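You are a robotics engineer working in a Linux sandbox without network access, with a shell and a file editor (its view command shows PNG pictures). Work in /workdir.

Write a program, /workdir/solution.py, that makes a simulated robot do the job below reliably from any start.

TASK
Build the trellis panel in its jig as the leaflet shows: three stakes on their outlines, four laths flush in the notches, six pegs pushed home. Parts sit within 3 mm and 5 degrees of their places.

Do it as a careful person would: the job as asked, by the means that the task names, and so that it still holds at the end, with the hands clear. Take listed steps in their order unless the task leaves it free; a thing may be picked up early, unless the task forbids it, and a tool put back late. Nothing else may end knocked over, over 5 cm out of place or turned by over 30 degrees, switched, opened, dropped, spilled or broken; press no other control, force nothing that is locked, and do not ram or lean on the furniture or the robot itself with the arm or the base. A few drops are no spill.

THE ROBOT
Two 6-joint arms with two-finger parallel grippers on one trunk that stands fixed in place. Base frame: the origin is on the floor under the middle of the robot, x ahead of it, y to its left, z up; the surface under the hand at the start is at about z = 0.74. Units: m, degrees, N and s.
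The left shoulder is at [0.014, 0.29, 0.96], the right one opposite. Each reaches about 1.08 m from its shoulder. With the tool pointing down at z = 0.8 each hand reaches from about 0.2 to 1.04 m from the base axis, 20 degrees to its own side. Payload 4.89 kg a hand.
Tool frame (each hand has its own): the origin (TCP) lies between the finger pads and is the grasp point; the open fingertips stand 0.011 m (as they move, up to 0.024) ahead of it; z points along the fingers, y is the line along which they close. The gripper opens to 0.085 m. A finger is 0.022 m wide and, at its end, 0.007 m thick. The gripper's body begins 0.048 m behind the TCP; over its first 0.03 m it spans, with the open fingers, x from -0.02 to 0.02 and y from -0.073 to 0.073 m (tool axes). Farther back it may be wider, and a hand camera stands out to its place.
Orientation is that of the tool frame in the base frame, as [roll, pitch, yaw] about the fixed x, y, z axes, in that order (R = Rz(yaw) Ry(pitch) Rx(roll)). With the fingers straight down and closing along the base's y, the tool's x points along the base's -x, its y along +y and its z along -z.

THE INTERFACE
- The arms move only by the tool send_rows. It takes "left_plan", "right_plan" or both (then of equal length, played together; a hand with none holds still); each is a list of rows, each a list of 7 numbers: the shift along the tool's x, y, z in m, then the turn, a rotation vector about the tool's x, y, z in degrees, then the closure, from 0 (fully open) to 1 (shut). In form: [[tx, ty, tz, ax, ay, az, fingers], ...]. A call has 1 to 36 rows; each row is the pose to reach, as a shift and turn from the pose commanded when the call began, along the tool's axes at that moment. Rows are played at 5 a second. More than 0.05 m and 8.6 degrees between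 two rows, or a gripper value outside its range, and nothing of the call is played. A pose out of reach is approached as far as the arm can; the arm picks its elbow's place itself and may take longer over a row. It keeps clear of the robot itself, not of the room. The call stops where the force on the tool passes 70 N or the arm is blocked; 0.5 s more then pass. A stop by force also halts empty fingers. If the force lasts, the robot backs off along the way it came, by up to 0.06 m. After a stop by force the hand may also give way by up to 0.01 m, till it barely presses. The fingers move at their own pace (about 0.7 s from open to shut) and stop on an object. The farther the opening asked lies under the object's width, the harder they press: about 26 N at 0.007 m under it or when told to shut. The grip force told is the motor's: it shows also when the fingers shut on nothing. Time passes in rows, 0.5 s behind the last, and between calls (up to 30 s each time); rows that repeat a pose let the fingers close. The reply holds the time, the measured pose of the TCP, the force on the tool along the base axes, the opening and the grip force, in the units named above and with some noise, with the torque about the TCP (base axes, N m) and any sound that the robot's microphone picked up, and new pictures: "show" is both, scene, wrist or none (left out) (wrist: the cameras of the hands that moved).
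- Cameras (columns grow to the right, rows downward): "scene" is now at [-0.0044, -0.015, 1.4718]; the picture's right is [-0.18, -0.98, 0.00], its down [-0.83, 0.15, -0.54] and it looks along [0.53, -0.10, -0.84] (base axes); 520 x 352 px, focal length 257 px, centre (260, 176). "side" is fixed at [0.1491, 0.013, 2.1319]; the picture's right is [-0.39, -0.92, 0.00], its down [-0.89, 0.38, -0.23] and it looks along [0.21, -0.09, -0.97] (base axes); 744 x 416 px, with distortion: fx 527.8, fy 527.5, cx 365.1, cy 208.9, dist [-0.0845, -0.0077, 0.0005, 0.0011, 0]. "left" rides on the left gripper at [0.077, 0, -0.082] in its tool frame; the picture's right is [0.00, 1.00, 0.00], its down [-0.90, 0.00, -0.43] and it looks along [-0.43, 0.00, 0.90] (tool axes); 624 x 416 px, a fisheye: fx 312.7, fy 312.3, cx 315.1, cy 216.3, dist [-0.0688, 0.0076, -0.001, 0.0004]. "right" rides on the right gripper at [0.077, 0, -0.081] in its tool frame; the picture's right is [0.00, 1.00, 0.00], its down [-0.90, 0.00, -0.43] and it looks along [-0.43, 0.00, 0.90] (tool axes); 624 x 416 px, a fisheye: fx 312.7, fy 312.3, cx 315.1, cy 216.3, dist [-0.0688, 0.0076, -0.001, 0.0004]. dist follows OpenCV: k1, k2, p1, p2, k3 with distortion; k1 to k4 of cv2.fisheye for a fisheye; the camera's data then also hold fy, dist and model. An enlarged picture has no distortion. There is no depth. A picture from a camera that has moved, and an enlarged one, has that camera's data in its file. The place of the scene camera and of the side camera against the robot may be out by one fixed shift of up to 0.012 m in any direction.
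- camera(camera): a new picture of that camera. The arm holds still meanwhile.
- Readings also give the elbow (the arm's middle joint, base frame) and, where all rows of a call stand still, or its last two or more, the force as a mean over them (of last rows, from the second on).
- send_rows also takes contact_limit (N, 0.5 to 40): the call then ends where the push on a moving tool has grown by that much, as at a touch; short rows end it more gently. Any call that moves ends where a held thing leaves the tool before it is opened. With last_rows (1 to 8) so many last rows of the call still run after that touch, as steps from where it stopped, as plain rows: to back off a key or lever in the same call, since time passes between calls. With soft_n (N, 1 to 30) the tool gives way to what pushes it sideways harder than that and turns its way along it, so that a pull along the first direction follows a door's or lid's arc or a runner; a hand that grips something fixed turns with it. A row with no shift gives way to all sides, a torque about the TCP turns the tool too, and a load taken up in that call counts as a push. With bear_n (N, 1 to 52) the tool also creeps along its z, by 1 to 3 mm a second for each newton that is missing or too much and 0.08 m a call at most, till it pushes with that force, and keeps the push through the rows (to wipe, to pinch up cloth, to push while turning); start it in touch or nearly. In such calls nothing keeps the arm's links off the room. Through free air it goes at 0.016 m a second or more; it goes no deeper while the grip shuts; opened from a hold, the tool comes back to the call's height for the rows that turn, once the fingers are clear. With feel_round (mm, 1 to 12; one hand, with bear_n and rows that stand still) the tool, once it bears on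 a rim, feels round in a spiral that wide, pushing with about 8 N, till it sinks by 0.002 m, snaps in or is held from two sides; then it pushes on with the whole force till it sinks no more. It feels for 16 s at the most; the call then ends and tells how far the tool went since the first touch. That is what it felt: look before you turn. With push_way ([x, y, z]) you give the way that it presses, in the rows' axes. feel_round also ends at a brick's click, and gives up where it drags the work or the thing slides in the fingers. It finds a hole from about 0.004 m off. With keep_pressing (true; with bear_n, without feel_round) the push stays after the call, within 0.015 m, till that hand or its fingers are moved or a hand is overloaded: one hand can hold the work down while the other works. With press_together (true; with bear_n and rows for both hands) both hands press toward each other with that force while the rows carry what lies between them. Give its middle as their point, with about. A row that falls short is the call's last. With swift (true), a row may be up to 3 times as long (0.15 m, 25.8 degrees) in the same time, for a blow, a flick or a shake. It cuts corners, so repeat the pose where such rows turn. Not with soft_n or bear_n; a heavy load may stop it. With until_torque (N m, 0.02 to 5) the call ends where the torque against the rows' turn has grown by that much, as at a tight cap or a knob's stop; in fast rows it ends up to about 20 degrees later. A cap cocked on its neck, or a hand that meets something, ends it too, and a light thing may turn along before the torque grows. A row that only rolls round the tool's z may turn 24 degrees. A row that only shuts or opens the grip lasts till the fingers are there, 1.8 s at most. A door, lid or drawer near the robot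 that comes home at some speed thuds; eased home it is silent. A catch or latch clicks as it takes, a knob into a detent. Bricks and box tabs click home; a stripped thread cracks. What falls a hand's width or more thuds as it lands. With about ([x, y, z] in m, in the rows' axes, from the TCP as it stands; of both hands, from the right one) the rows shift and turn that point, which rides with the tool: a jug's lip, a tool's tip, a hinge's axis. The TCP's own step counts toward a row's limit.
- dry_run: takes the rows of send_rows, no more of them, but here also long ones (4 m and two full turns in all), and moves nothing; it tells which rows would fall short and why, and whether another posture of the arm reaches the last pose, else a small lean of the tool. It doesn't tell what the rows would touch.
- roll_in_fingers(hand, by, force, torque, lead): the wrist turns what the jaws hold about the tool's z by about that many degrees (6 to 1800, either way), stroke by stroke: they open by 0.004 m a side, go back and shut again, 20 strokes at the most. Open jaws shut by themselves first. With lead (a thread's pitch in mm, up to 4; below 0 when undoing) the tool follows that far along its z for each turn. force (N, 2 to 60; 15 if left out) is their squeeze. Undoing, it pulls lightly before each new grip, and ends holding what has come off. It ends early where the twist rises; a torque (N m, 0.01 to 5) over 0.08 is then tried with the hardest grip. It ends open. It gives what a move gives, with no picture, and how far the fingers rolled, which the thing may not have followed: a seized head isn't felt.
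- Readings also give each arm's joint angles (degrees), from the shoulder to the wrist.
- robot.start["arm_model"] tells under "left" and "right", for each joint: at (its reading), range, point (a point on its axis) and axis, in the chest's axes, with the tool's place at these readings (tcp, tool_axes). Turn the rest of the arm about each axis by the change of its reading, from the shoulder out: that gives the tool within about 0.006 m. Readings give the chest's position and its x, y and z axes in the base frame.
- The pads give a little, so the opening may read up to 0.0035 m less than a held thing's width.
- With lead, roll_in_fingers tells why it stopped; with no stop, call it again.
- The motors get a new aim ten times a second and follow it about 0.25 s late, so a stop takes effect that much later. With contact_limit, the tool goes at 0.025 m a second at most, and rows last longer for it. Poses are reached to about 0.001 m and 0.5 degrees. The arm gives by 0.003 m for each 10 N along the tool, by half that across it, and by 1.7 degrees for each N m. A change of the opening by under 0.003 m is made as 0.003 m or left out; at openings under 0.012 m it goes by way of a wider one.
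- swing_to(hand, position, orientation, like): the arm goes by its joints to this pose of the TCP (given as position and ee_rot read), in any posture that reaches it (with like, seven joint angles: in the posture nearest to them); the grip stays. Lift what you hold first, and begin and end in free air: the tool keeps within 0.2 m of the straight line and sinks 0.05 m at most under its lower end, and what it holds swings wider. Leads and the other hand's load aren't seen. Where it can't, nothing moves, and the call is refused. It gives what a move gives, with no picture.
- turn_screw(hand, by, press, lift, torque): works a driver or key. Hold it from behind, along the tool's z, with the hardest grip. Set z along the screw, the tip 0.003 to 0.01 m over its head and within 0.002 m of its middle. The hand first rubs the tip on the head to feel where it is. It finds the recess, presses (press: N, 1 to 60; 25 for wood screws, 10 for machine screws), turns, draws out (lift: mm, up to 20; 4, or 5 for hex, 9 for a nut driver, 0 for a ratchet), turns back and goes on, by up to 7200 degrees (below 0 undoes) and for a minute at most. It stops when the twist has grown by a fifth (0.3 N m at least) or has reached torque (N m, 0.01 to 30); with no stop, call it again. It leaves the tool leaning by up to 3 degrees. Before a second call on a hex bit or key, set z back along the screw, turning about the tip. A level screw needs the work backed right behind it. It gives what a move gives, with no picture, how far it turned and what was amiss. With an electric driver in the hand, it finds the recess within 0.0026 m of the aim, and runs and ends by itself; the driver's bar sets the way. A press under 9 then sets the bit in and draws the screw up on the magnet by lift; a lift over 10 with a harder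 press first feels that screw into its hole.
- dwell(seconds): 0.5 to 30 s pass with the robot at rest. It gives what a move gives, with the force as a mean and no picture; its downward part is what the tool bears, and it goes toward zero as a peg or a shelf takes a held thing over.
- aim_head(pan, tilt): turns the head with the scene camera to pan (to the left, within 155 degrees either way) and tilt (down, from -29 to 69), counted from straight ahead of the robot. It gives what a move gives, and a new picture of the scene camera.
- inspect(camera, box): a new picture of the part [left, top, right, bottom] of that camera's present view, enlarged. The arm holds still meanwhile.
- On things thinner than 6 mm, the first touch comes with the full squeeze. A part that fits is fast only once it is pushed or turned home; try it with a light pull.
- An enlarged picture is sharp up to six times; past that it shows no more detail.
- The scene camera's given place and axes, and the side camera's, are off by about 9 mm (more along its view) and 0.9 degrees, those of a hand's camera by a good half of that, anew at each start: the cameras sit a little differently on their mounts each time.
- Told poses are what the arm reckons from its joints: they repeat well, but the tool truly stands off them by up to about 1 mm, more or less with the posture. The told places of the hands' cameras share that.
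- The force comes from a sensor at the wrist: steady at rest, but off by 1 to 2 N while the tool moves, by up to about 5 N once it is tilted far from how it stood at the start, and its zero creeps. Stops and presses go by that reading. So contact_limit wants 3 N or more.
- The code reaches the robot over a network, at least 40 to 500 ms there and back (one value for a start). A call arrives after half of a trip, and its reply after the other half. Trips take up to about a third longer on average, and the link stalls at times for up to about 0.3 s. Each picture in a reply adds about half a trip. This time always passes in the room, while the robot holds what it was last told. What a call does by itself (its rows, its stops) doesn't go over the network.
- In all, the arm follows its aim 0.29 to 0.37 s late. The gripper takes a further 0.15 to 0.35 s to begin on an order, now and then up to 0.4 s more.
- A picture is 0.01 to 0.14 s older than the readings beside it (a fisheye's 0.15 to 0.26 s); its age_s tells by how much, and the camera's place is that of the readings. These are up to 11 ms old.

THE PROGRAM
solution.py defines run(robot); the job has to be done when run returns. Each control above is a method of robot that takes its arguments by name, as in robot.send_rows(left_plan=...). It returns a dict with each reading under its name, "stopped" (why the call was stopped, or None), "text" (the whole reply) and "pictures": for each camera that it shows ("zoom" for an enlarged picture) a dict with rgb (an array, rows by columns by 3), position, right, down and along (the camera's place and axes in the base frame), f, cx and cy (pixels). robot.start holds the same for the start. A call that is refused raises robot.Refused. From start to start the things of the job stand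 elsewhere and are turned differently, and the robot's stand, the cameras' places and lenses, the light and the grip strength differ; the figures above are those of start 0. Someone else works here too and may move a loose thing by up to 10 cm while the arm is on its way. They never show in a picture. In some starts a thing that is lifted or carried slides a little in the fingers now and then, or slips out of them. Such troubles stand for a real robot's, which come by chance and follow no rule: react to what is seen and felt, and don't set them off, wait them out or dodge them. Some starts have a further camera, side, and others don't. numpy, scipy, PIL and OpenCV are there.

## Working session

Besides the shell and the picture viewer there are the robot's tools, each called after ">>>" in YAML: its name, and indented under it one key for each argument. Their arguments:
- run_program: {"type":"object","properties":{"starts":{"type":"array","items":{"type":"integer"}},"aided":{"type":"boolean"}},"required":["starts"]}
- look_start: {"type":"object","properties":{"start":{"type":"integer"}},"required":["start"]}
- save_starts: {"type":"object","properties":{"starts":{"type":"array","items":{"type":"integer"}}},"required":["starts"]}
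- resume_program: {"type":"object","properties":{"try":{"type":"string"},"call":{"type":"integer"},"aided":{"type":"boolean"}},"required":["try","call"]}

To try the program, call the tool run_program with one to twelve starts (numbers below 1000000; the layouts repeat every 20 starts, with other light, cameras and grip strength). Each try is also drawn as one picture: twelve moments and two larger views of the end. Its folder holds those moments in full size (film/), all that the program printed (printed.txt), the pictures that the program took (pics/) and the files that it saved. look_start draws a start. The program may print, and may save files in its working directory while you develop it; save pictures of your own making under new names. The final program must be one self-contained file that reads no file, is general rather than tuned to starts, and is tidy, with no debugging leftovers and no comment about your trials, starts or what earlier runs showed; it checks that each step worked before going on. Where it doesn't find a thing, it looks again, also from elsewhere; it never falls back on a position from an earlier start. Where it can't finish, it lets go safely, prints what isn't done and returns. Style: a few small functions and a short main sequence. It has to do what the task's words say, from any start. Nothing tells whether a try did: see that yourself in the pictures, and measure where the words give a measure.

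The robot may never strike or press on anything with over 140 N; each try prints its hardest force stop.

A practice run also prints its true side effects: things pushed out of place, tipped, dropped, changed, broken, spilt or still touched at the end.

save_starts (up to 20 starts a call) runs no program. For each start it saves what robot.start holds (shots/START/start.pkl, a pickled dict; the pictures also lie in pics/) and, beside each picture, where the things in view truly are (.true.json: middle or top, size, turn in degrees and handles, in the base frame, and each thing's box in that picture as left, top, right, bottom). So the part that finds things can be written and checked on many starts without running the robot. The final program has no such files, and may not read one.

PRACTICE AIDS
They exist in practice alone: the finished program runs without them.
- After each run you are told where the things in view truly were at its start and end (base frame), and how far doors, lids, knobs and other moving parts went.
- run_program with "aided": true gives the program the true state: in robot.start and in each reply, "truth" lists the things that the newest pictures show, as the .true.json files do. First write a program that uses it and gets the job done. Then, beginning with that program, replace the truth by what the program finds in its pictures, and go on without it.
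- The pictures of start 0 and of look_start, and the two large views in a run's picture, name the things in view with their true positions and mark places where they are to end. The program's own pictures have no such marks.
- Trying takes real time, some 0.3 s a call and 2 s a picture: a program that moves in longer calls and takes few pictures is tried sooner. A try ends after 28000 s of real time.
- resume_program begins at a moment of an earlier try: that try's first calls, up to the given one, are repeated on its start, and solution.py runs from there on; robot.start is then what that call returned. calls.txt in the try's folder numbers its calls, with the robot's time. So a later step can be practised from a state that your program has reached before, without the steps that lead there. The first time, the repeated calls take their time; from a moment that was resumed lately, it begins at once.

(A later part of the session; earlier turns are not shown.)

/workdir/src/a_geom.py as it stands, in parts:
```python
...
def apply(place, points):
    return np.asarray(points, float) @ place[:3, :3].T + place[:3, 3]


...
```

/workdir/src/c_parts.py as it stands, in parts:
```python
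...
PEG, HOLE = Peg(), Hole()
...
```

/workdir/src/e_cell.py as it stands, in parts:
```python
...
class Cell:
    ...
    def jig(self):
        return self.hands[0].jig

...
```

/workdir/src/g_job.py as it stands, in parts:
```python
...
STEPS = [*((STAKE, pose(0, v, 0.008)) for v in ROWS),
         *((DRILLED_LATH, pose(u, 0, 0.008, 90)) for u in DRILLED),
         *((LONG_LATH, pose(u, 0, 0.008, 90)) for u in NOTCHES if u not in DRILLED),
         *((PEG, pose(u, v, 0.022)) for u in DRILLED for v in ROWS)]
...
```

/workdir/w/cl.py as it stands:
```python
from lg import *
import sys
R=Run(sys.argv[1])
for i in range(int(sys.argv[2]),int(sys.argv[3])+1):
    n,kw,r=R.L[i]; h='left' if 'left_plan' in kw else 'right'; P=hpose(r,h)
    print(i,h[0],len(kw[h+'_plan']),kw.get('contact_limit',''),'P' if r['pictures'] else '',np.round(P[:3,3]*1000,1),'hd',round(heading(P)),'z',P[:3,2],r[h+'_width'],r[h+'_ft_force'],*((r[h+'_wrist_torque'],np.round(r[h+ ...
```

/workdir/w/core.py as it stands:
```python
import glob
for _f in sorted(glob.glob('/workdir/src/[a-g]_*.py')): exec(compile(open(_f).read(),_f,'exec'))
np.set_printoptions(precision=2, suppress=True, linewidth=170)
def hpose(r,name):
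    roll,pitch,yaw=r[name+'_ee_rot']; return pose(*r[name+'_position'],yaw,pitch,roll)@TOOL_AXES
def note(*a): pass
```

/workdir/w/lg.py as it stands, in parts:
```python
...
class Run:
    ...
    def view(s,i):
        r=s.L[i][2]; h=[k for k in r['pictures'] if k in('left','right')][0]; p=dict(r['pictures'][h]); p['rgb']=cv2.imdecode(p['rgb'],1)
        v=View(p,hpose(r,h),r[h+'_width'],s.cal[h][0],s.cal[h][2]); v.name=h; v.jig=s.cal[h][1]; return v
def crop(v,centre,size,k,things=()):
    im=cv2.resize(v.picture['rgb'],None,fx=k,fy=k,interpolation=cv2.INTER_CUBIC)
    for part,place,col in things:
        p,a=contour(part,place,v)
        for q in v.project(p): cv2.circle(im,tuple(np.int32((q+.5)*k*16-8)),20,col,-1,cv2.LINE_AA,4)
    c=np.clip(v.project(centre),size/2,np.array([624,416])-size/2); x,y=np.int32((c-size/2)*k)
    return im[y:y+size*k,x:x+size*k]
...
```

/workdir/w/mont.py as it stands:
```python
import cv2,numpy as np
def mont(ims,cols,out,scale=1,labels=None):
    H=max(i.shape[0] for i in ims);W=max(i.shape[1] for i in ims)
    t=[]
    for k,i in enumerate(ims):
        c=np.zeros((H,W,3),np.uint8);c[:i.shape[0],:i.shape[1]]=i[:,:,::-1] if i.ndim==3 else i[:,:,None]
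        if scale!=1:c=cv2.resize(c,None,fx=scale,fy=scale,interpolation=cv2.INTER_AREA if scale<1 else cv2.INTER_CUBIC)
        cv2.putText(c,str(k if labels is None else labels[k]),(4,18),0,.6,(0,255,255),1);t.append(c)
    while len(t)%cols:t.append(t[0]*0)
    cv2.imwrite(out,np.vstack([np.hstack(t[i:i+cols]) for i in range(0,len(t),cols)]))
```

View /tmp/a.png

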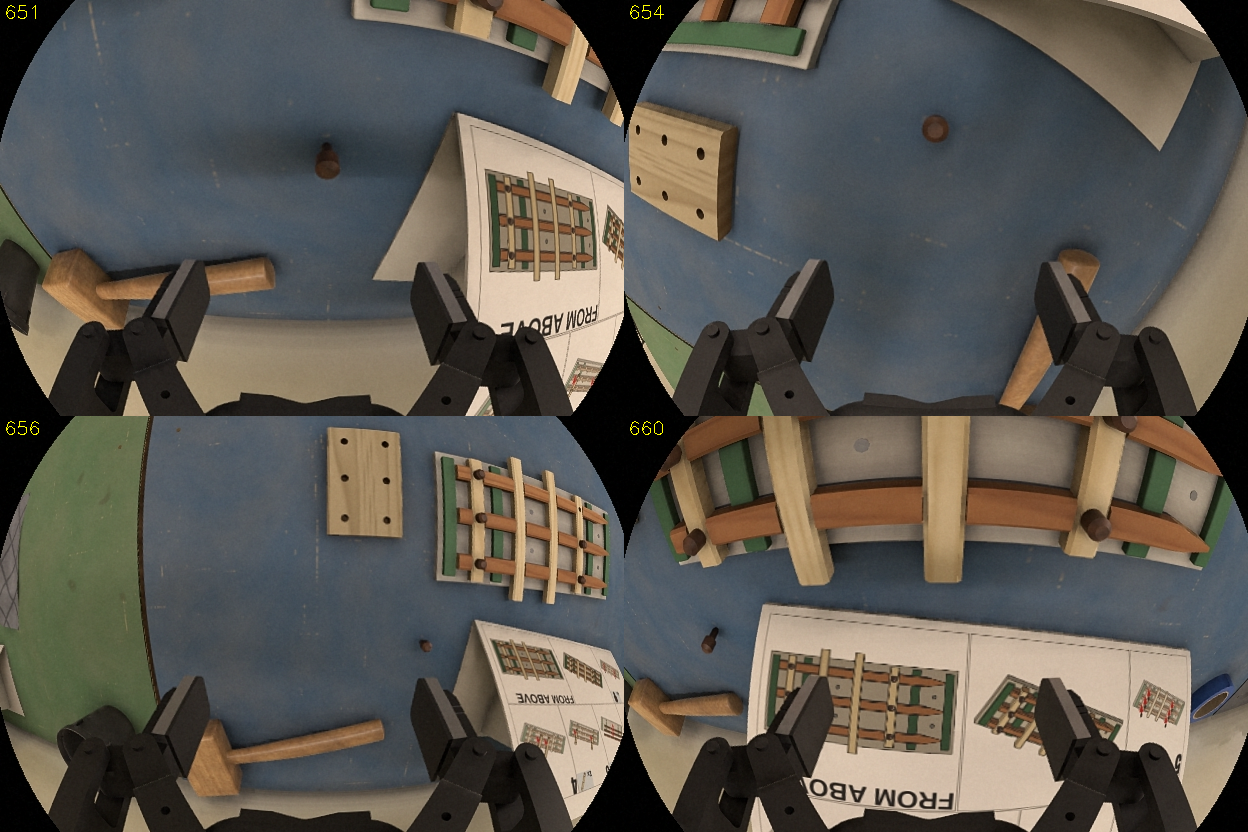

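```bash
cd /workdir/w; awk '$1>=655 && $1<=850' ../runs/019_start31/notes.txt | grep -v -E "examined.* 0\.[0-4][0-9]*$" | cut -c1-110 | head -44; python cl.py 019_start31 671 677 v; python - <<'E'
from lg import *
R=Run('019_start31')
ids=[671,681,691,701]
mont([crop(R.view(i),apply(R.view(i).hand_pose,(0,0,-.04)),130,3,[(HOLE,R.view(i).jig@STEPS[k][1],(255,0,0)) for k in (10,11,12)][1:2]) for i in ids],4,'/tmp/a.png',labels=ids)
E
```

```text
655 examined peg [ 526.34 -217.79  754.  ] [ 526.6  -220.77  747.58] 94.329 [-1.   -0.    0.03] 0.679
655 plans direct:4.0,right,94,0.71,0.026
659 hover 1.0
665 grip -0.007 0.014 38.2
671 in hand [0.08 0.12 0.75] [-1.8   0.63 -0.01] 0.7
671 hole [-0.    0.17 -0.01] 1.0
676 lowered [7.05 0.6  8.07]
681 in hand [-1.74  0.06  0.59] [-0.3   0.34 -0.01] 0.725
681 hole [ 1.44 -0.22 -0.02] 0.9
686 lowered [7.63 0.38 8.21]
691 in hand [ 1.21 -0.2  -0.46] [ 0.88 -0.14 -0.01] 0.7
691 hole [ 1.25 -0.18 -0.01] 0.85
696 lowered [7.61 0.52 7.22]
701 in hand [-0.79 -0.18  0.27] [ 0.14 -0.03 -0.02] 0.725
701 hole [ 2.3  -0.39 -0.01] 0.85
706 lowered [7.03 0.5  8.15]
711 in hand [ 0.98  0.18 -0.31] [-0.26 -0.22 -0.  ] 0.65
711 hole [ 0.76 -0.78 -0.01] 0.85
716 lowered [7.67 0.08 7.56]
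721 in hand [ 0.44 -0.05 -0.08] [ 0.01  0.5  -0.02] 0.732
721 hole [ 1.32  0.46 -0.02] 0.95
726 lowered [7.28 0.36 7.64]
734 FAILED the peg doesn't go into its place
746 examined peg [ 526.64 -217.12  754.  ] [ 527.52 -220.56  747.11] 94.407 [-1.   -0.    0.01] 0.736
789 plans aside:5.2,right,-86,0.97,0.026
793 hover 0.841
799 grip -1.536 0.014 37.8
817 examined peg [379.88   0.63 754.  ] [377.54  -0.59 747.31] -85.906 [-1.  0.  0.] 0.987
817 plans direct:2.3,right,-86,0.53,0.026
822 hover 1.0
828 grip -0.268 0.014 37.9
834 in hand [0.62 0.54 0.11] [-1.61 -0.11 -0.02] 0.816
834 hole [ 0.49 -0.37 -0.01] 0.8
839 lowered [4.29 0.68 6.99]
848 pressed 8 -0.03 1.6
671 r 2  P [506.5  85.8 818.8] hd 180 z [ 0.69 -0.    0.72] 0.0137 [-0.5, -1.2, 0.0] [0.16, -0.04, -0.13] [  30.   54.    0.   58.   73.   70. -157.] [0.3558, -0.2432, 1.209] 
672 r 3   [506.5  85.7 800.7] hd 180 z [0.69 0.02 0.72] 0.0137 [-0.4, -1.2, -0.6] [0.17, 0.03, -0.11] [  30.   56.    0.   58.   73.   71. -156.] [0.3618, -0.237, 1.1971] 
673 r 3   [506.5  85.8 800.9] hd -180 z [0.69 0.03 0.72] 0.0137 [-0.4, -1.4, -0.3] [0.18, -0.01, -0.14] [  30.   56.    0.   57.   73.   71. -156.] [0.3619, -0.236, 1.1959] 
674 r 3   [506.7  85.7 800.8] hd 180 z [0.7  0.02 0.72] 0.0137 [-0.7, -0.8, -0.4] [0.14, -0.02, -0.08] [  30.   56.    0.   57.   73.   70. -156.] [0.362, -0.2368, 1.1959] 
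675 r 3   [506.6  85.7 800.8] hd 180 z [0.7  0.02 0.72] 0.0137 [-0.5, -1.2, -0.4] [0.18, -0.01, -0.11] [  30.   56.    0.   57.   73.   70. -156.] [0.362, -0.2368, 1.1959] 
676 r 13 6  [507.1  85.4 793.6] hd 180 z [0.69 0.02 0.72] 0.0137 [-0.4, -1.3, 0.0] [0.18, 0.01, -0.14] [  30.   56.    0.   58.   74.   71. -156.] [0.363, -0.236, 1.194] row 9 (
677 r 2   [507.1  84.9 808.3] hd 180 z [0.69 0.02 0.72] 0.0137 [-0.4, -1.3, -1.5] [0.16, 0.1, -0.19] [  30.   56.    0.   57.   73.   71. -156.] [0.3601, -0.238, 1.2] 
```

View /tmp/a.png

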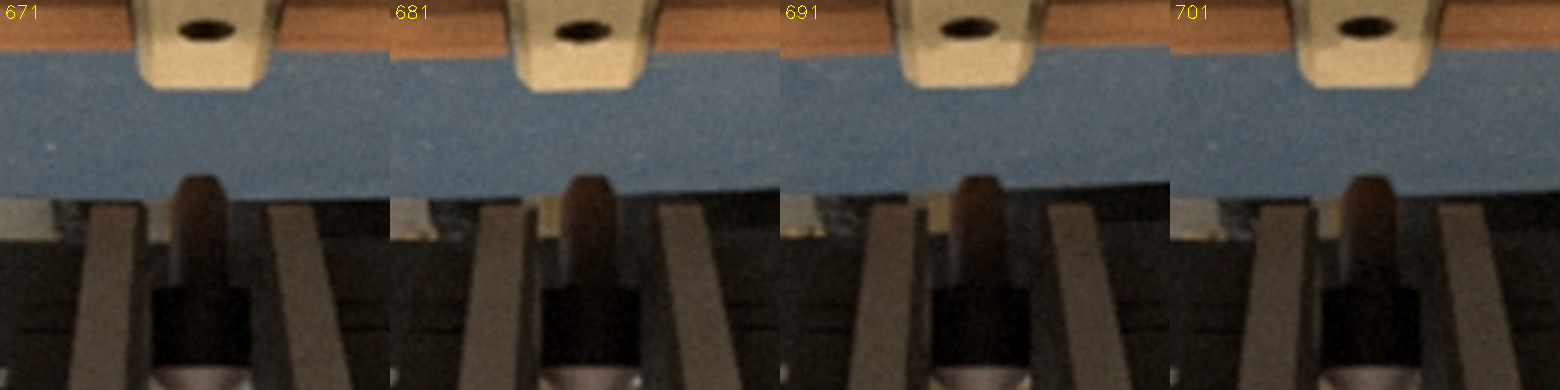

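```bash
cd /workdir; wc -l src/*.py; cat src/a_geom.py src/b_view.py
```

```text
   85 src/a_geom.py
  240 src/b_view.py
  260 src/c_parts.py
  117 src/d_hand.py
   34 src/dev.py
  194 src/e_cell.py
   91 src/f_plan.py
  217 src/g_job.py
 1238 total
"""Builds the trellis panel in its jig: three stakes, two drilled laths, two long laths, six pegs.

Poses are 4x4 matrices in the base frame, lengths are metres and angles degrees.
A hand's frame has its origin at the TCP, z up the fingers, y along their closing
line and x away from the hand's camera. A stake's or lath's frame is at its middle,
with x along it (toward a stake's point) and z up; a peg's is in its head, with -z along its shaft.
The jig's frame is at the middle of its plate's top, with x toward the stakes' points.
"""
import contextlib
import functools
import itertools
from collections import namedtuple

import cv2
import numpy as np
from numpy.linalg import inv, norm
from scipy.ndimage import gaussian_filter, gaussian_filter1d, map_coordinates
from scipy.optimize import least_squares
from scipy.spatial import ConvexHull
from scipy.spatial.transform import Rotation

TABLE = 0.74
PLATE = 0.012
WIDE = 0.0853
ROWS = (-0.06, 0.0, 0.06)
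NOTCHES = (-0.15, -0.075, 0.0, 0.075)
DRILLED = (-0.15, 0.075)
TOOL_AXES = np.diag([-1.0, 1.0, -1.0, 1.0])


class Failed(Exception):
    """A step could not be done."""


# ---------------------------------------------------------------- geometry

def pose(x=0.0, y=0.0, z=0.0, yaw=0.0, pitch=0.0, roll=0.0):
    return frame(Rotation.from_euler("xyz", [roll, pitch, yaw], degrees=True).as_matrix(), (x, y, z))


def frame(axes, origin):
    result = np.eye(4)
    result[:3, :3], result[:3, 3] = axes, origin
    return result


def nudge(step):
    """The pose made of a shift and a rotation vector in radians."""
    return frame(Rotation.from_rotvec(step[3:6]).as_matrix(), step[:3])


def offset(start, end):
    """The shift and the rotation vector from one pose to another, in the first one's axes."""
    step = inv(start) @ end
    return step[:3, 3], Rotation.from_matrix(step[:3, :3]).as_rotvec(degrees=True)


def apply(place, points):
    return np.asarray(points, float) @ place[:3, :3].T + place[:3, 3]


def heading(place):
    return np.degrees(np.arctan2(-place[0, 1], place[1, 1]))


def wrap(angle):
    return (angle + 180) % 360 - 180


def unit(vectors):
    return vectors / (norm(vectors, axis=-1, keepdims=True) + 1e-12)


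def lattice(xs, ys, zs):
    return np.stack(np.meshgrid(xs, ys, zs, indexing="ij"), -1).astype(float)


def circle(radius, z=0.0, count=20):
    turn = np.linspace(0, 2 * np.pi, count, endpoint=False)
    return np.c_[radius * np.cos(turn), radius * np.sin(turn), np.full(count, z)]


def ramp(value, low, high):
    return np.clip((value - low) / (high - low), 0, 1).astype(np.float32)


# ---------------------------------------------------------------- pictures

def told_place(picture):
    axes = np.column_stack([picture["right"], picture["down"], picture["along"]])
    return frame(Rotation.from_matrix(axes).as_matrix(), picture["position"])


class View:
    """A hand camera's picture, with its warmth, greenness and brightness measured against the mat's colour."""

    def __init__(self, picture, hand_pose, opening, mount, mat_colour):
        self.picture, self.hand_pose, self.opening = picture, hand_pose, opening
        self.camera = hand_pose @ mount
        self.rgb = picture["rgb"].astype(np.float32)
        red, green, blue = np.moveaxis(np.log((self.rgb + 6) / (np.float32(mat_colour) + 6)), -1, 0)
        self.warmth, self.greenness, self.brightness = 2 * red - green - blue, 2 * green - red - blue, red
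        self.mat = ramp(-abs(self.warmth), -0.36, -0.2) * ramp(-self.greenness, -0.36, -0.2)

    def project(self, points, camera=None):
        camera = self.camera if camera is None else camera
        lens = self.picture
        ray = (np.asarray(points) - camera[:3, 3]) @ camera[:3, :3]
        if lens.get("model") == "fisheye":
            aside = np.hypot(ray[..., 0], ray[..., 1]) + 1e-12
            angle = np.arctan2(aside, ray[..., 2])
            scale = angle * np.polyval([*lens["dist"][::-1], 1], angle ** 2) / aside
        else:
            scale = 1 / np.maximum(ray[..., 2], 1e-6)
        return ray[..., :2] * scale[..., None] * (lens["f"], lens.get("fy", lens["f"])) + (lens["cx"], lens["cy"])

    def sample(self, image, points):
        """The values of a one-channel image at these points in space; zero outside it."""
        pixels = np.moveaxis(self.project(points), -1, 0)
        return map_coordinates(image, pixels[::-1], order=1, output=np.float32)

    def shows(self, points):
        """Whether these points are in the picture and not behind the hand's own fingers."""
        pixels = self.project(points)
        size = np.array(self.rgb.shape[1::-1])
        inside = np.all((pixels > 5) & (pixels < size - 6), -1)
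        if self.picture.get("model") == "fisheye":
            inside &= norm(pixels - size / 2, axis=-1) < 0.47 * size[0]
        to_hand = inv(self.hand_pose)
        eye = apply(to_hand, self.camera[:3, 3])
        flat = flatten(apply(to_hand, points), eye)
        for solid in finger_solids(self.opening):
            inside &= ~within(ConvexHull(flatten(solid, eye)), flat)
        return inside


def flatten(points, eye):
    """Central projection from the eye onto a level plane below it."""
    return (points[..., :2] - eye[:2]) / np.maximum(eye[2] - points[..., 2:], 1e-3)


def within(hull, flat):
    return np.all(flat @ hull.equations[:, :2].T + hull.equations[:, 2] < 0, -1)


def overhead(view, image, cell, height):
    """The image as a map of a level plane round the camera, and the map's points."""
    span = np.arange(-1.3 * (view.camera[2, 3] - TABLE), 1.3 * (view.camera[2, 3] - TABLE), cell)
    points = lattice(view.camera[0, 3] + span, view.camera[1, 3] + span, [height])[:, :, 0]
    return view.sample(image, points), points


def mean_of(region):
    return np.float32(region / region.sum())


def fingertip(opening):
    """How far the fingertips stand ahead of the TCP."""
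    return 0.024 - (opening - 0.015) ** 2 / 0.38


def finger_solids(opening):
    """Corner points of the two pads, their linkages and the palm."""
    tip, half = -fingertip(opening), opening / 2
    solids = [lattice((-0.02, 0.02), (-0.07, 0.07), (0.044, 0.07))]
    for side in (-1, 1):
        solids.append(lattice((-0.012, 0.012), side * (half + np.array([0, 0.009])), (tip - 0.001, tip + 0.04)))
        solids.append(np.vstack([lattice((-0.015, 0.015), side * (half + np.array([0, 0.03])), (tip + 0.034,)),
                                 lattice((-0.02, 0.02), side * np.array([0.005, 0.075]), (0.05,))]))
    return [solid.reshape(-1, 3) for solid in solids]


def crosswise(view, points, along):
    """The pixels of points on a contour, and the directions from its left to its right there."""
    pixels = view.project(points)
    tangent = unit(view.project(points + 1e-4 * along) - pixels)
    return pixels, tangent[:, ::-1] * (-1, 1)


def profiles(image, pixels, across, steps):
    """The image's values across a contour, averaged a little along it."""
    track = pixels[:, None] + steps[:, None] * across[:, None]
    tangent = across[:, None, ::-1] * (1, -1)
    return np.mean([map_coordinates(image, np.moveaxis(track + k * tangent, -1, 0)[::-1], order=1) for k in (-1, 0, 1)], 0)


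def nearest_peak(strength, clear, steps, reach):
    """Where each profile has its nearest strong peak, and whether it has one."""
    clear &= (abs(steps) <= reach) & (strength >= np.roll(strength, 1, 1)) & (strength >= np.roll(strength, -1, 1))
    rows = np.arange(len(strength))
    best = np.argmax(clear * np.sqrt(abs(strength)) / (1 + (steps / reach) ** 2), 1)
    before, peak, after = (strength[rows, best + k] for k in (-1, 0, 1))
    shift = steps[best] + 0.25 * np.clip((before - after) / (2 * (before - 2 * peak + after) - 1e-9), -1, 1)
    return shift[:, None], clear[rows, best]


def find_lines(view, points, along, reach):
    """Searches across a contour for a thin dark line. Gives the pixels found, the way searched and the hits."""
    pixels, across = crosswise(view, points, along)
    steps = np.arange(-reach - 4, reach + 4.01, 0.25)
    profile = profiles(view.brightness, pixels, across, steps)
    sides = np.array([np.roll(profile, 12, 1), np.roll(profile, -12, 1)])
    clear = (sides.min(0) - profile > 0.05) & (np.ptp(sides, axis=0) < 0.3) & (sides.min(0) > 0.15)
    shift, hits = nearest_peak(gaussian_filter1d(profile, 3, order=2), clear, steps, reach)
    return pixels + shift * across, across, hits


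def find_edges(view, points, along, reach, contrast):
    """Like find_lines, for an edge where the contrast image falls; it lies where the two colours mix evenly."""
    pixels, across = crosswise(view, points, along)
    steps = np.arange(-reach - 4, reach + 4.01, 0.25)
    fall = -12 * gaussian_filter1d(profiles(contrast, pixels, across, steps), 3.5, order=1)
    shift, hits = nearest_peak(fall, fall > 0.08, steps, reach)
    pixels = pixels + shift * across
    for half in (2.5, 2.0):
        steps = np.linspace(-half, half, 12)
        colours = np.dstack([profiles(view.rgb[..., channel], pixels, across, steps) for channel in range(3)])
        colours -= colours[:, -1:]
        share = (colours * colours[:, :1]).sum(-1) / ((colours[:, :1] ** 2).sum(-1) + 1e-6)
        pixels = pixels + (np.clip(share, 0, 1).mean(1, keepdims=True) - 0.5) * 2.2 * half * across
    return pixels, across, hits


# ---------------------------------------------------------------- the jig

def jig_height(points):
    """The height of the bare jig, or of the table beside it, at points in the jig's frame."""
    u, v = points[..., 0], abs(points[..., 1])
    stops = abs(abs(u) - 0.19) < 0.009
    guides = ((abs(u - 0.12) < 0.009) | (abs(u + 0.114) < 0.009)) & (abs((v + 0.03) % 0.06 - 0.03) > 0.0105)
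    plate = np.where((abs(u) < 0.204) & (v < 0.087), 0.0, -PLATE)
    return np.where((stops | guides) & (v < 0.082), 0.008, plate)


def jig_outlines():
    """Points on the three printed outlines, and the lines' directions there."""
    lines = []
    for v in ROWS:
        lines.append(((-0.1783, v - 0.007), (-0.1783, v + 0.007), 10))
        for side in (-0.01, 0.01):
            lines += [((-0.172, v + side), (-0.135, v + side), 6), ((-0.095, v + side), (0.1, v + side), 20),
                      ((0.1442, v + 0.9 * side), (0.1683, v + 0.3 * side), 10)]
    points = np.vstack([np.linspace((*a, 0), (*b, 0), count) for a, b, count in lines])
    along = np.vstack([np.tile(unit(np.subtract((*b, 0), (*a, 0))), (count, 1)) for a, b, count in lines])
    return points, along


def spot_jig(view):
    """The jig's rough pose from its colours, and how well they match."""
    ground = lattice(np.arange(0.2, 1.1, 0.004), np.arange(-0.7, 0.7, 0.004), [TABLE + PLATE])[:, :, 0]
    image = np.dstack([view.sample(view.rgb[..., channel], ground) for channel in range(3)])
    patch = lattice(*[np.arange(-0.24, 0.24, 0.004)] * 2, [0])[:, :, 0]
    colours = np.float32([(70, 100, 140), (210, 210, 210), (80, 130, 90)])
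    results = []
    for yaw in range(50, 131, 2):
        local = apply(pose(yaw=-yaw), patch)
        rows, columns = np.nonzero((abs(local[..., 0]) < 0.216) & (abs(local[..., 1]) < 0.099))
        local = local[rows.min():rows.max() + 1, columns.min():columns.max() + 1]
        match = cv2.matchTemplate(image, colours[np.sign(jig_height(local)).astype(int) + 1], cv2.TM_CCOEFF_NORMED)
        corner = ground[np.unravel_index(match.argmax(), match.shape)]
        results.append((pose(*corner - patch[rows.min(), columns.min()], yaw), match.max()))
    return max(results, key=lambda result: result[1])


def align_outlines(view, jig):
    """Shifts a rough pose of the jig to where most of its outlines fall on dark lines."""
    dark_lines = cv2.morphologyEx(view.brightness, cv2.MORPH_BLACKHAT, np.ones((7, 7), np.uint8))
    dark_lines = cv2.GaussianBlur(ramp(dark_lines, 0.05, 0.25), (0, 0), 1)
    points = jig_outlines()[0][::2]
    shifts = lattice(np.arange(-0.021, 0.022, 0.003), np.arange(-0.018, 0.0181, 0.001),
                     np.arange(-0.018, 0.019, 0.006)).reshape(-1, 1, 3)
    results = []
    for yaw in (-1.5, -0.75, 0, 0.75, 1.5):
        match = view.sample(dark_lines, apply(jig @ pose(yaw=yaw), points + shifts)).mean(1)
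        results.append((jig @ pose(yaw=yaw) @ pose(*shifts[match.argmax(), 0]), match.max()))
    return max(results, key=lambda result: result[1])


def calibrate(views, mount):
    """Finds the camera's true mount and the jig's pose together, from the outlines in several views."""
    points, along = jig_outlines()
    rough = spot_jig(views[0])[0]
    first = max((align_outlines(views[0], rough @ pose(yaw=yaw)) for yaw in (0, 180)), key=lambda found: found[1])[0]
    step, edges = np.zeros(12), {}

    def errors(step):
        places = apply(first @ nudge(step[:6]), points)
        gaps = [((view.project(places, view.hand_pose @ mount @ nudge(step[6:])) - found) * across).sum(1)[good]
                for view, (found, across, good) in edges.items()]
        return np.concatenate([*gaps, 1e4 * step[3:5], 100 * step[6:9], 50 * step[9:]])

    for new, reach in [([view], 5) for view in views] + [(views, 4), (views, 2)]:
        for view in new:
            view.camera = view.hand_pose @ mount @ nudge(step[6:])
            jig = first @ nudge(step[:6])
            jig = jig if view in edges else align_outlines(view, jig)[0]
            edges[view] = find_lines(view, apply(jig, points), along @ jig[:3, :3].T, reach)
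        step = least_squares(errors, step, loss="soft_l1" if reach > 4 else "cauchy", f_scale=0.5, x_scale=1e-3, max_nfev=40).x
    quality = np.sum(abs(errors(step)) < 1) / (len(points) * len(views))
    return mount @ nudge(step[6:]), first @ nudge(step[:6]), quality


def mat_colour(view, jig):
    """The colour of the mat round the jig."""
    ground = lattice(np.arange(-0.3, 0.3, 0.01), (-0.11, -0.1, 0.1, 0.11, 0.12), [-PLATE]).reshape(-1, 3)
    ground = apply(jig, np.vstack([ground, lattice((-0.25, -0.23, 0.23, 0.25), np.arange(-0.1, 0.1, 0.01), [-PLATE]).reshape(-1, 3)]))
    colours = np.column_stack([view.sample(view.rgb[..., channel], ground[view.shows(ground)]) for channel in range(3)])
    blueness = colours[:, 2] / (colours[:, 0] + 10)
    return np.median(colours[blueness >= np.median(blueness)], 0)


def spot_leaflet(view, jig):
    """The middle of the foot of the leaflet that stands behind the jig, with x pointing back."""
    paper = ramp(view.warmth, 0.2, 0.4) * ramp(view.brightness, 0.05, 0.3)
    image, points = overhead(view, paper, 0.004, TABLE)
    image[jig_height(0.9 * apply(inv(jig), points)) >= 0] = 0
    behind = (points[..., 0] > jig[0, 3] + 0.08) & (abs(points[..., 1] - jig[1, 3]) < 0.25)
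    patch = lattice(*[0.004 * np.arange(-64, 65)] * 2, [0])[:, :, 0]
    results = []
    for yaw in range(-30, 31, 2):
        back, aside, _ = np.moveaxis(apply(pose(yaw=-yaw), patch), -1, 0)
        face = (abs(back - 0.012) < 0.012) & (abs(aside) < 0.21)
        score = behind * cv2.filter2D(image, -1, mean_of(face) - mean_of(~face & (abs(back) < 0.024) & (abs(aside) < 0.25)))
        results.append((pose(*points[np.unravel_index(score.argmax(), score.shape)], yaw), score.max()))
    return max(results, key=lambda result: result[1])[0]
```

```bash
cd /workdir; cat src/c_parts.py
```

```text
# ---------------------------------------------------------------- the parts

ON_BENCH = (0.01, 0.01, 0.0002, 0.1, 0.1, 5)


def block(start, end, top, half_width=0.01, end_half_width=0.01, bottom=-0.008):
    """Corner points of a length of stick; at full height its top edges are chamfered."""
    chamfer = 0.0025 * (top > 0)
    return np.array([(x, side * max(half - inset, 0.001), z)
                     for x, half in ((start, half_width), (end, end_half_width)) for side in (-1, 1)
                     for inset, z in ((0, bottom), (0, top - chamfer), (chamfer, top))])


def between(places, length):
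    """The stretches of a stick that notches at these places leave whole."""
    cuts = [-length / 2, *(place + side * 0.0104 for place in places for side in (-1, 1)), length / 2]
    return list(zip(cuts[::2], cuts[1::2]))


class Part:
    """A kind of part. Its shape is a list of convex pieces."""

    def __init__(self, name, pieces):
        self.name, self.pieces = name, pieces
        self.corners = np.vstack(pieces)
        self.extent = self.corners.max(0)

    def marks(self):
        """Points on edges within the silhouette, and the edges' directions."""
        return np.empty((0, 3)), np.empty((0, 3))

    def shows_at(self, view, place):
        """Whether each stretch of the part's top would fall on the part's colour."""
        length, width, height = self.extent - (0.003, 0.003, 0.002)
        top = lattice(np.linspace(-length, length, 40), np.linspace(-width, width, 5), [height])
        likeness = view.sample(self.likeness(view), apply(place, top))
        return all(stretch.mean() > 0.7 for stretch in np.array_split(likeness, int(length / 0.013) + 1))


class Stick(Part):
    """A stake or lath."""

    width, depth, viewing_distance = 0.02, 0.008, 0.27
    play_in_hand = (0.005, 0.001, 0.001, 0.1, 1, 0.5)

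    @property
    def half(self):
        return self.extent[0]

    def contrast(self, view):
        return view.warmth

    def spot(self, view, weight):
        """Rough poses of what may be such sticks, with scores."""
        image, points = overhead(view, self.likeness(view), 0.003, TABLE + 0.014)
        image *= weight(view, points)
        count = int(self.half / 0.003) + 9
        patch = lattice(*[0.003 * np.arange(-count, count + 1)] * 2, [0])[:, :, 0]
        yaws, scores = np.arange(0, 180, 2.5), []
        for yaw in yaws:
            along, across, _ = np.moveaxis(abs(apply(pose(yaw=-yaw), patch)), -1, 0)
            body, ends = along < self.half, abs(along - self.half - 0.013) < 0.009
            kernel = (mean_of(body & (across < 0.008)) - 0.7 * mean_of(body & (abs(across - 0.02) < 0.004))
                      - 0.4 * mean_of(ends & (across < 0.008)))
            scores.append(cv2.filter2D(image, -1, kernel))
        best, turn = np.max(scores, 0), yaws[np.argmax(scores, 0)]
        return [(pose(*points[cell][:2], TABLE + 0.008, turn[cell]), best[cell]) for cell in peaks(best, 0.6, 11)]

    def guesses(self, views, rough):
        """Sets of poses to start a fit from, each with its freedom: flat on the bench, or resting on something."""
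        shifts = list(itertools.product((0, -0.012, 0.012), (0, 180)))
        yield [rough @ pose(x, 0, 0, yaw) for x, yaw in shifts], ON_BENCH
        raised = itertools.product(shifts, (0, -0.006, 0.006), (0.008, 0.018, 0.028))
        yield [rough @ pose(x, y, z, yaw) for (x, yaw), y, z in raised], (0.01, 0.01, 0.01, 2, 5, 5)

    def keys(self, points):
        """The groups of contour points that all have to match: the whole and each end."""
        return [abs(points[:, 0]) < 1, points[:, 0] > self.half - 0.001, points[:, 0] < 0.001 - self.half]

    def grips(self, place):
        """Poses of the hand that would take the stick where it lies, with their costs."""
        return [(place @ pose(yaw=yaw) @ pose(along, 0, 0.019), 40 * abs(along - self.hold))
                for yaw in (0, 180) for along in self.hold + 0.0075 * np.arange(-8, 6) if along > 0.012 - self.half]


class Stake(Stick):
    hold, turns, press_points = -0.0375, (0,), (-0.1125, 0.1125)

    def __init__(self):
        blocks = [block(start, min(end, 0.14), 0.008) for start, end in between(NOTCHES, 0.36)]
        super().__init__("stake", [block(-0.18, 0.14, 0), block(0.14, 0.18, 0.008, 0.01, 0.002), *blocks])

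    def marks(self):
        points = lattice(np.ravel(between(NOTCHES, 0.36))[1:-1], np.linspace(-0.005, 0.005, 6), [0.008])
        return points.reshape(-1, 3), np.repeat([(0, 1, 0), (0, -1, 0)] * 4, 6, 0)

    def likeness(self, view):
        return ramp(view.warmth, 0.9, 1.2) * ramp(view.brightness, -0.1, 0.3)

    def keys(self, points):
        return [abs(points[:, 0]) < 1, points[:, 0] > 0.15, points[:, 0] < -0.179]


class Lath(Stick):
    hold, turns, press_points = -0.03, (0, 180), (-0.06, 0.06)

    def __init__(self, name, length):
        blocks = [block(start, end, 0.008, bottom=-0.007) for start, end in between(ROWS, length)]
        super().__init__(name, [block(-length / 2, length / 2, 0.008, bottom=0), *blocks])

    def contrast(self, view):
        return np.minimum(view.warmth, 2.05 - view.warmth)

    def likeness(self, view):
        return ramp(view.warmth, 0.2, 0.4) * ramp(-view.warmth, -1.35, -1.15) * ramp(view.brightness, 0.1, 0.4)


class Peg(Part):
    width, depth, viewing_distance = 0.014, 0.014, 0.17
    hold, turns, press_points = 0, range(0, 360, 15), (0,)
    play_in_hand = (0.001, 0.001, 0.001, 3, 3, 1)

    def __init__(self):
        head = [circle(0.0068, -0.0062), circle(0.0068, 0.0042), circle(0.0042, 0.0069)]
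        shaft = [circle(0.0038, -0.0062), circle(0.0038, -0.018), circle(0.0022, -0.0209)]
        super().__init__("peg", [np.vstack(head), np.vstack(shaft)])

    def contrast(self, view):
        return view.warmth - 0.5 * view.brightness

    def likeness(self, view):
        return ramp(view.warmth, 0.45, 0.75) * ramp(-view.brightness, -0.55, -0.3)

    def spot(self, view, weight):
        image, points = overhead(view, self.likeness(view), 0.0015, TABLE + 0.014)
        image *= weight(view, points)
        radius = norm(lattice(*[0.0015 * np.arange(-14, 15)] * 2, [0])[:, :, 0], axis=-1)
        score = cv2.filter2D(image, -1, mean_of(radius < 0.0068) - 1.3 * mean_of(abs(radius - 0.017) < 0.004))
        return [(pose(*points[cell]), score[cell]) for cell in peaks(score, 0.55, 9)]

    def guesses(self, views, rough):
        """The head is where all views show a peg's colour. The peg stands on the bench, or points any way."""
        span = np.arange(-0.03, 0.03, 0.0015)
        space = lattice(rough[0, 3] + span, rough[1, 3] + span, TABLE + 0.03 + span)
        solid = np.min([view.sample(self.likeness(view), space) for view in views], 0)
        score = gaussian_filter(solid, 2.5, mode="constant") - 6 * norm((space - rough[:3, 3])[..., :2], axis=-1)
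        head = space[np.unravel_index(score.argmax(), score.shape)]
        yield [pose(*head[:2], TABLE + 0.021)], ON_BENCH
        leans = [(0, 0), (0, 180), *itertools.product(range(0, 360, 45), (35, 90))]
        yield [pose(*head, yaw, pitch) @ pose(z=0.001) for yaw, pitch in leans], (0.01, 0.01, 0.01, 12, 12, 1)

    def keys(self, points):
        return [points[:, 2] > -0.007, points[:, 2] < -0.008]

    def grips(self, place):
        """A peg is taken by its head; where it lies hemmed in, it may be taken any way round."""
        head, axis = place[:3, 3], place[:3, 2]
        bearing = np.degrees(np.arctan2(axis[1], axis[0]))
        if axis[2] > 0.99:
            stances = [(yaw, 0) for yaw in self.turns]
        else:
            stances = itertools.product((bearing, bearing + 180), (0, -15, 15, -30, 45, 58))
        grips = [(pose(*head, yaw, pitch) @ pose(-along, 0, 0.0185), 60 * abs(along))
                 for yaw, pitch in stances for along in (0, -0.0075, 0.0075)]
        if abs(axis[2]) < 0.3:
            grips += [(pose(*head - 0.007 * axis, bearing + yaw) @ pose(along, 0, 0.0185), 4 + 200 * abs(along))
                      for yaw in range(0, 360, 30) for along in (0, -0.004, 0.004, -0.008, 0.008)]
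        return grips


class Hole(Part):
    """The mouth of a hole in a drilled lath, in the frame of the peg that belongs there."""

    def __init__(self):
        super().__init__("hole", [circle(0.0042, -0.006)])

    def contrast(self, view):
        return -view.brightness


STAKE, DRILLED_LATH, LONG_LATH = Stake(), Lath("drilled lath", 0.166), Lath("long lath", 0.21)
PEG, HOLE = Peg(), Hole()


def contour(part, place, view):
    """Points on the part's silhouette and on its notches' edges, with the part's wood to their left."""
    eye = view.camera[:3, 3]
    pieces = [apply(place, piece) for piece in part.pieces]
    hulls = [ConvexHull(flatten(piece, eye)) for piece in pieces]
    points, along = [], []
    for piece, hull in zip(pieces, hulls):
        ring = piece[hull.vertices]
        for start, end in zip(ring, np.roll(ring, -1, 0)):
            count = int(np.clip(norm(end - start) / 0.0025, 1, 40))
            points += [start + (k + 0.5) / count * (end - start) for k in range(count)]
            along += [unit(end - start)] * count
    points, along = np.array(points), np.array(along)
    beside = flatten(points + 0.0003 * unit(np.cross(along, eye - points)), eye)
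    outer = ~np.any([within(hull, beside) for hull in hulls], 0)
    marks, ways = part.marks()
    points, along = np.vstack([points[outer], apply(place, marks)]), np.vstack([along[outer], ways @ place[:3, :3].T])
    shown = view.shows(points)
    return points[shown], along[shown]


def fit(part, views, place, freedom, reaches=(8, 4, 2.5)):
    """Moves a guessed pose onto the part's edges, mostly within the given freedom along and about its own axes.

    Gives the pose, the contour's points in the part's frame and which of them lie on an edge.
    """
    weights, step = 1 / np.r_[freedom[:3], np.radians(freedom[3:])], np.zeros(6)

    def gaps(step):
        return np.concatenate([((view.project(apply(place @ nudge(step), points)) - found) * across).sum(1)
                               for view, points, found, across, _ in edges])

    for reach in reaches:
        edges, current = [], place @ nudge(step)
        for view in views:
            points, along = contour(part, current, view)
            edges.append((view, apply(inv(current), points), *find_edges(view, points, along, reach, part.contrast(view))))
        good = np.concatenate([edge[-1] for edge in edges])

        def errors(step):
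            gap = gaps(step)[good] * 5 / reach
            return np.r_[np.sign(gap) * np.sqrt(np.log1p(gap ** 2) * 12 * len(views) / len(good)), weights * step]

        step = least_squares(errors, step, x_scale=1e-3, max_nfev=25).x
    return place @ nudge(step), np.vstack([edge[1] for edge in edges]), good & (abs(gaps(step)) < 1.3)


def peaks(score, least, apart):
    """The cells of a map's local maxima."""
    highest = cv2.dilate(score, np.ones((apart, apart), np.uint8))
    return [tuple(cell) for cell in np.argwhere((score > least) & (score >= highest))]


def best_fit(part, views, guesses, freedom, whole=True):
    """The best of the fits from these guesses, and the share of its contour that matches where it matches least."""
    def rated(guess, reaches):
        place, points, hits = fit(part, views, guess, freedom, reaches)
        shares = [hits[group].mean() for group in part.keys(points) if group.any()] if whole else [hits.mean()]
        return place, min(shares), np.mean(shares)

    tried = sorted((rated(guess, (8, 4)) for guess in guesses), key=lambda result: -result[2])
    return max((rated(result[0], (6, 3, 2)) for result in tried[:3]), key=lambda result: result[2])[:2]


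def recognise(part, views, rough):
    """The pose of the part near a rough one and how well it matches; the plainer set of guesses is preferred."""
    best = None, 0
    for guesses, freedom in part.guesses(views, rough):
        place, match = best_fit(part, views, guesses, freedom)
        if match > best[1] + 0.1:
            best = place, match
        if best[1] > 0.75:
            break
    return best
```

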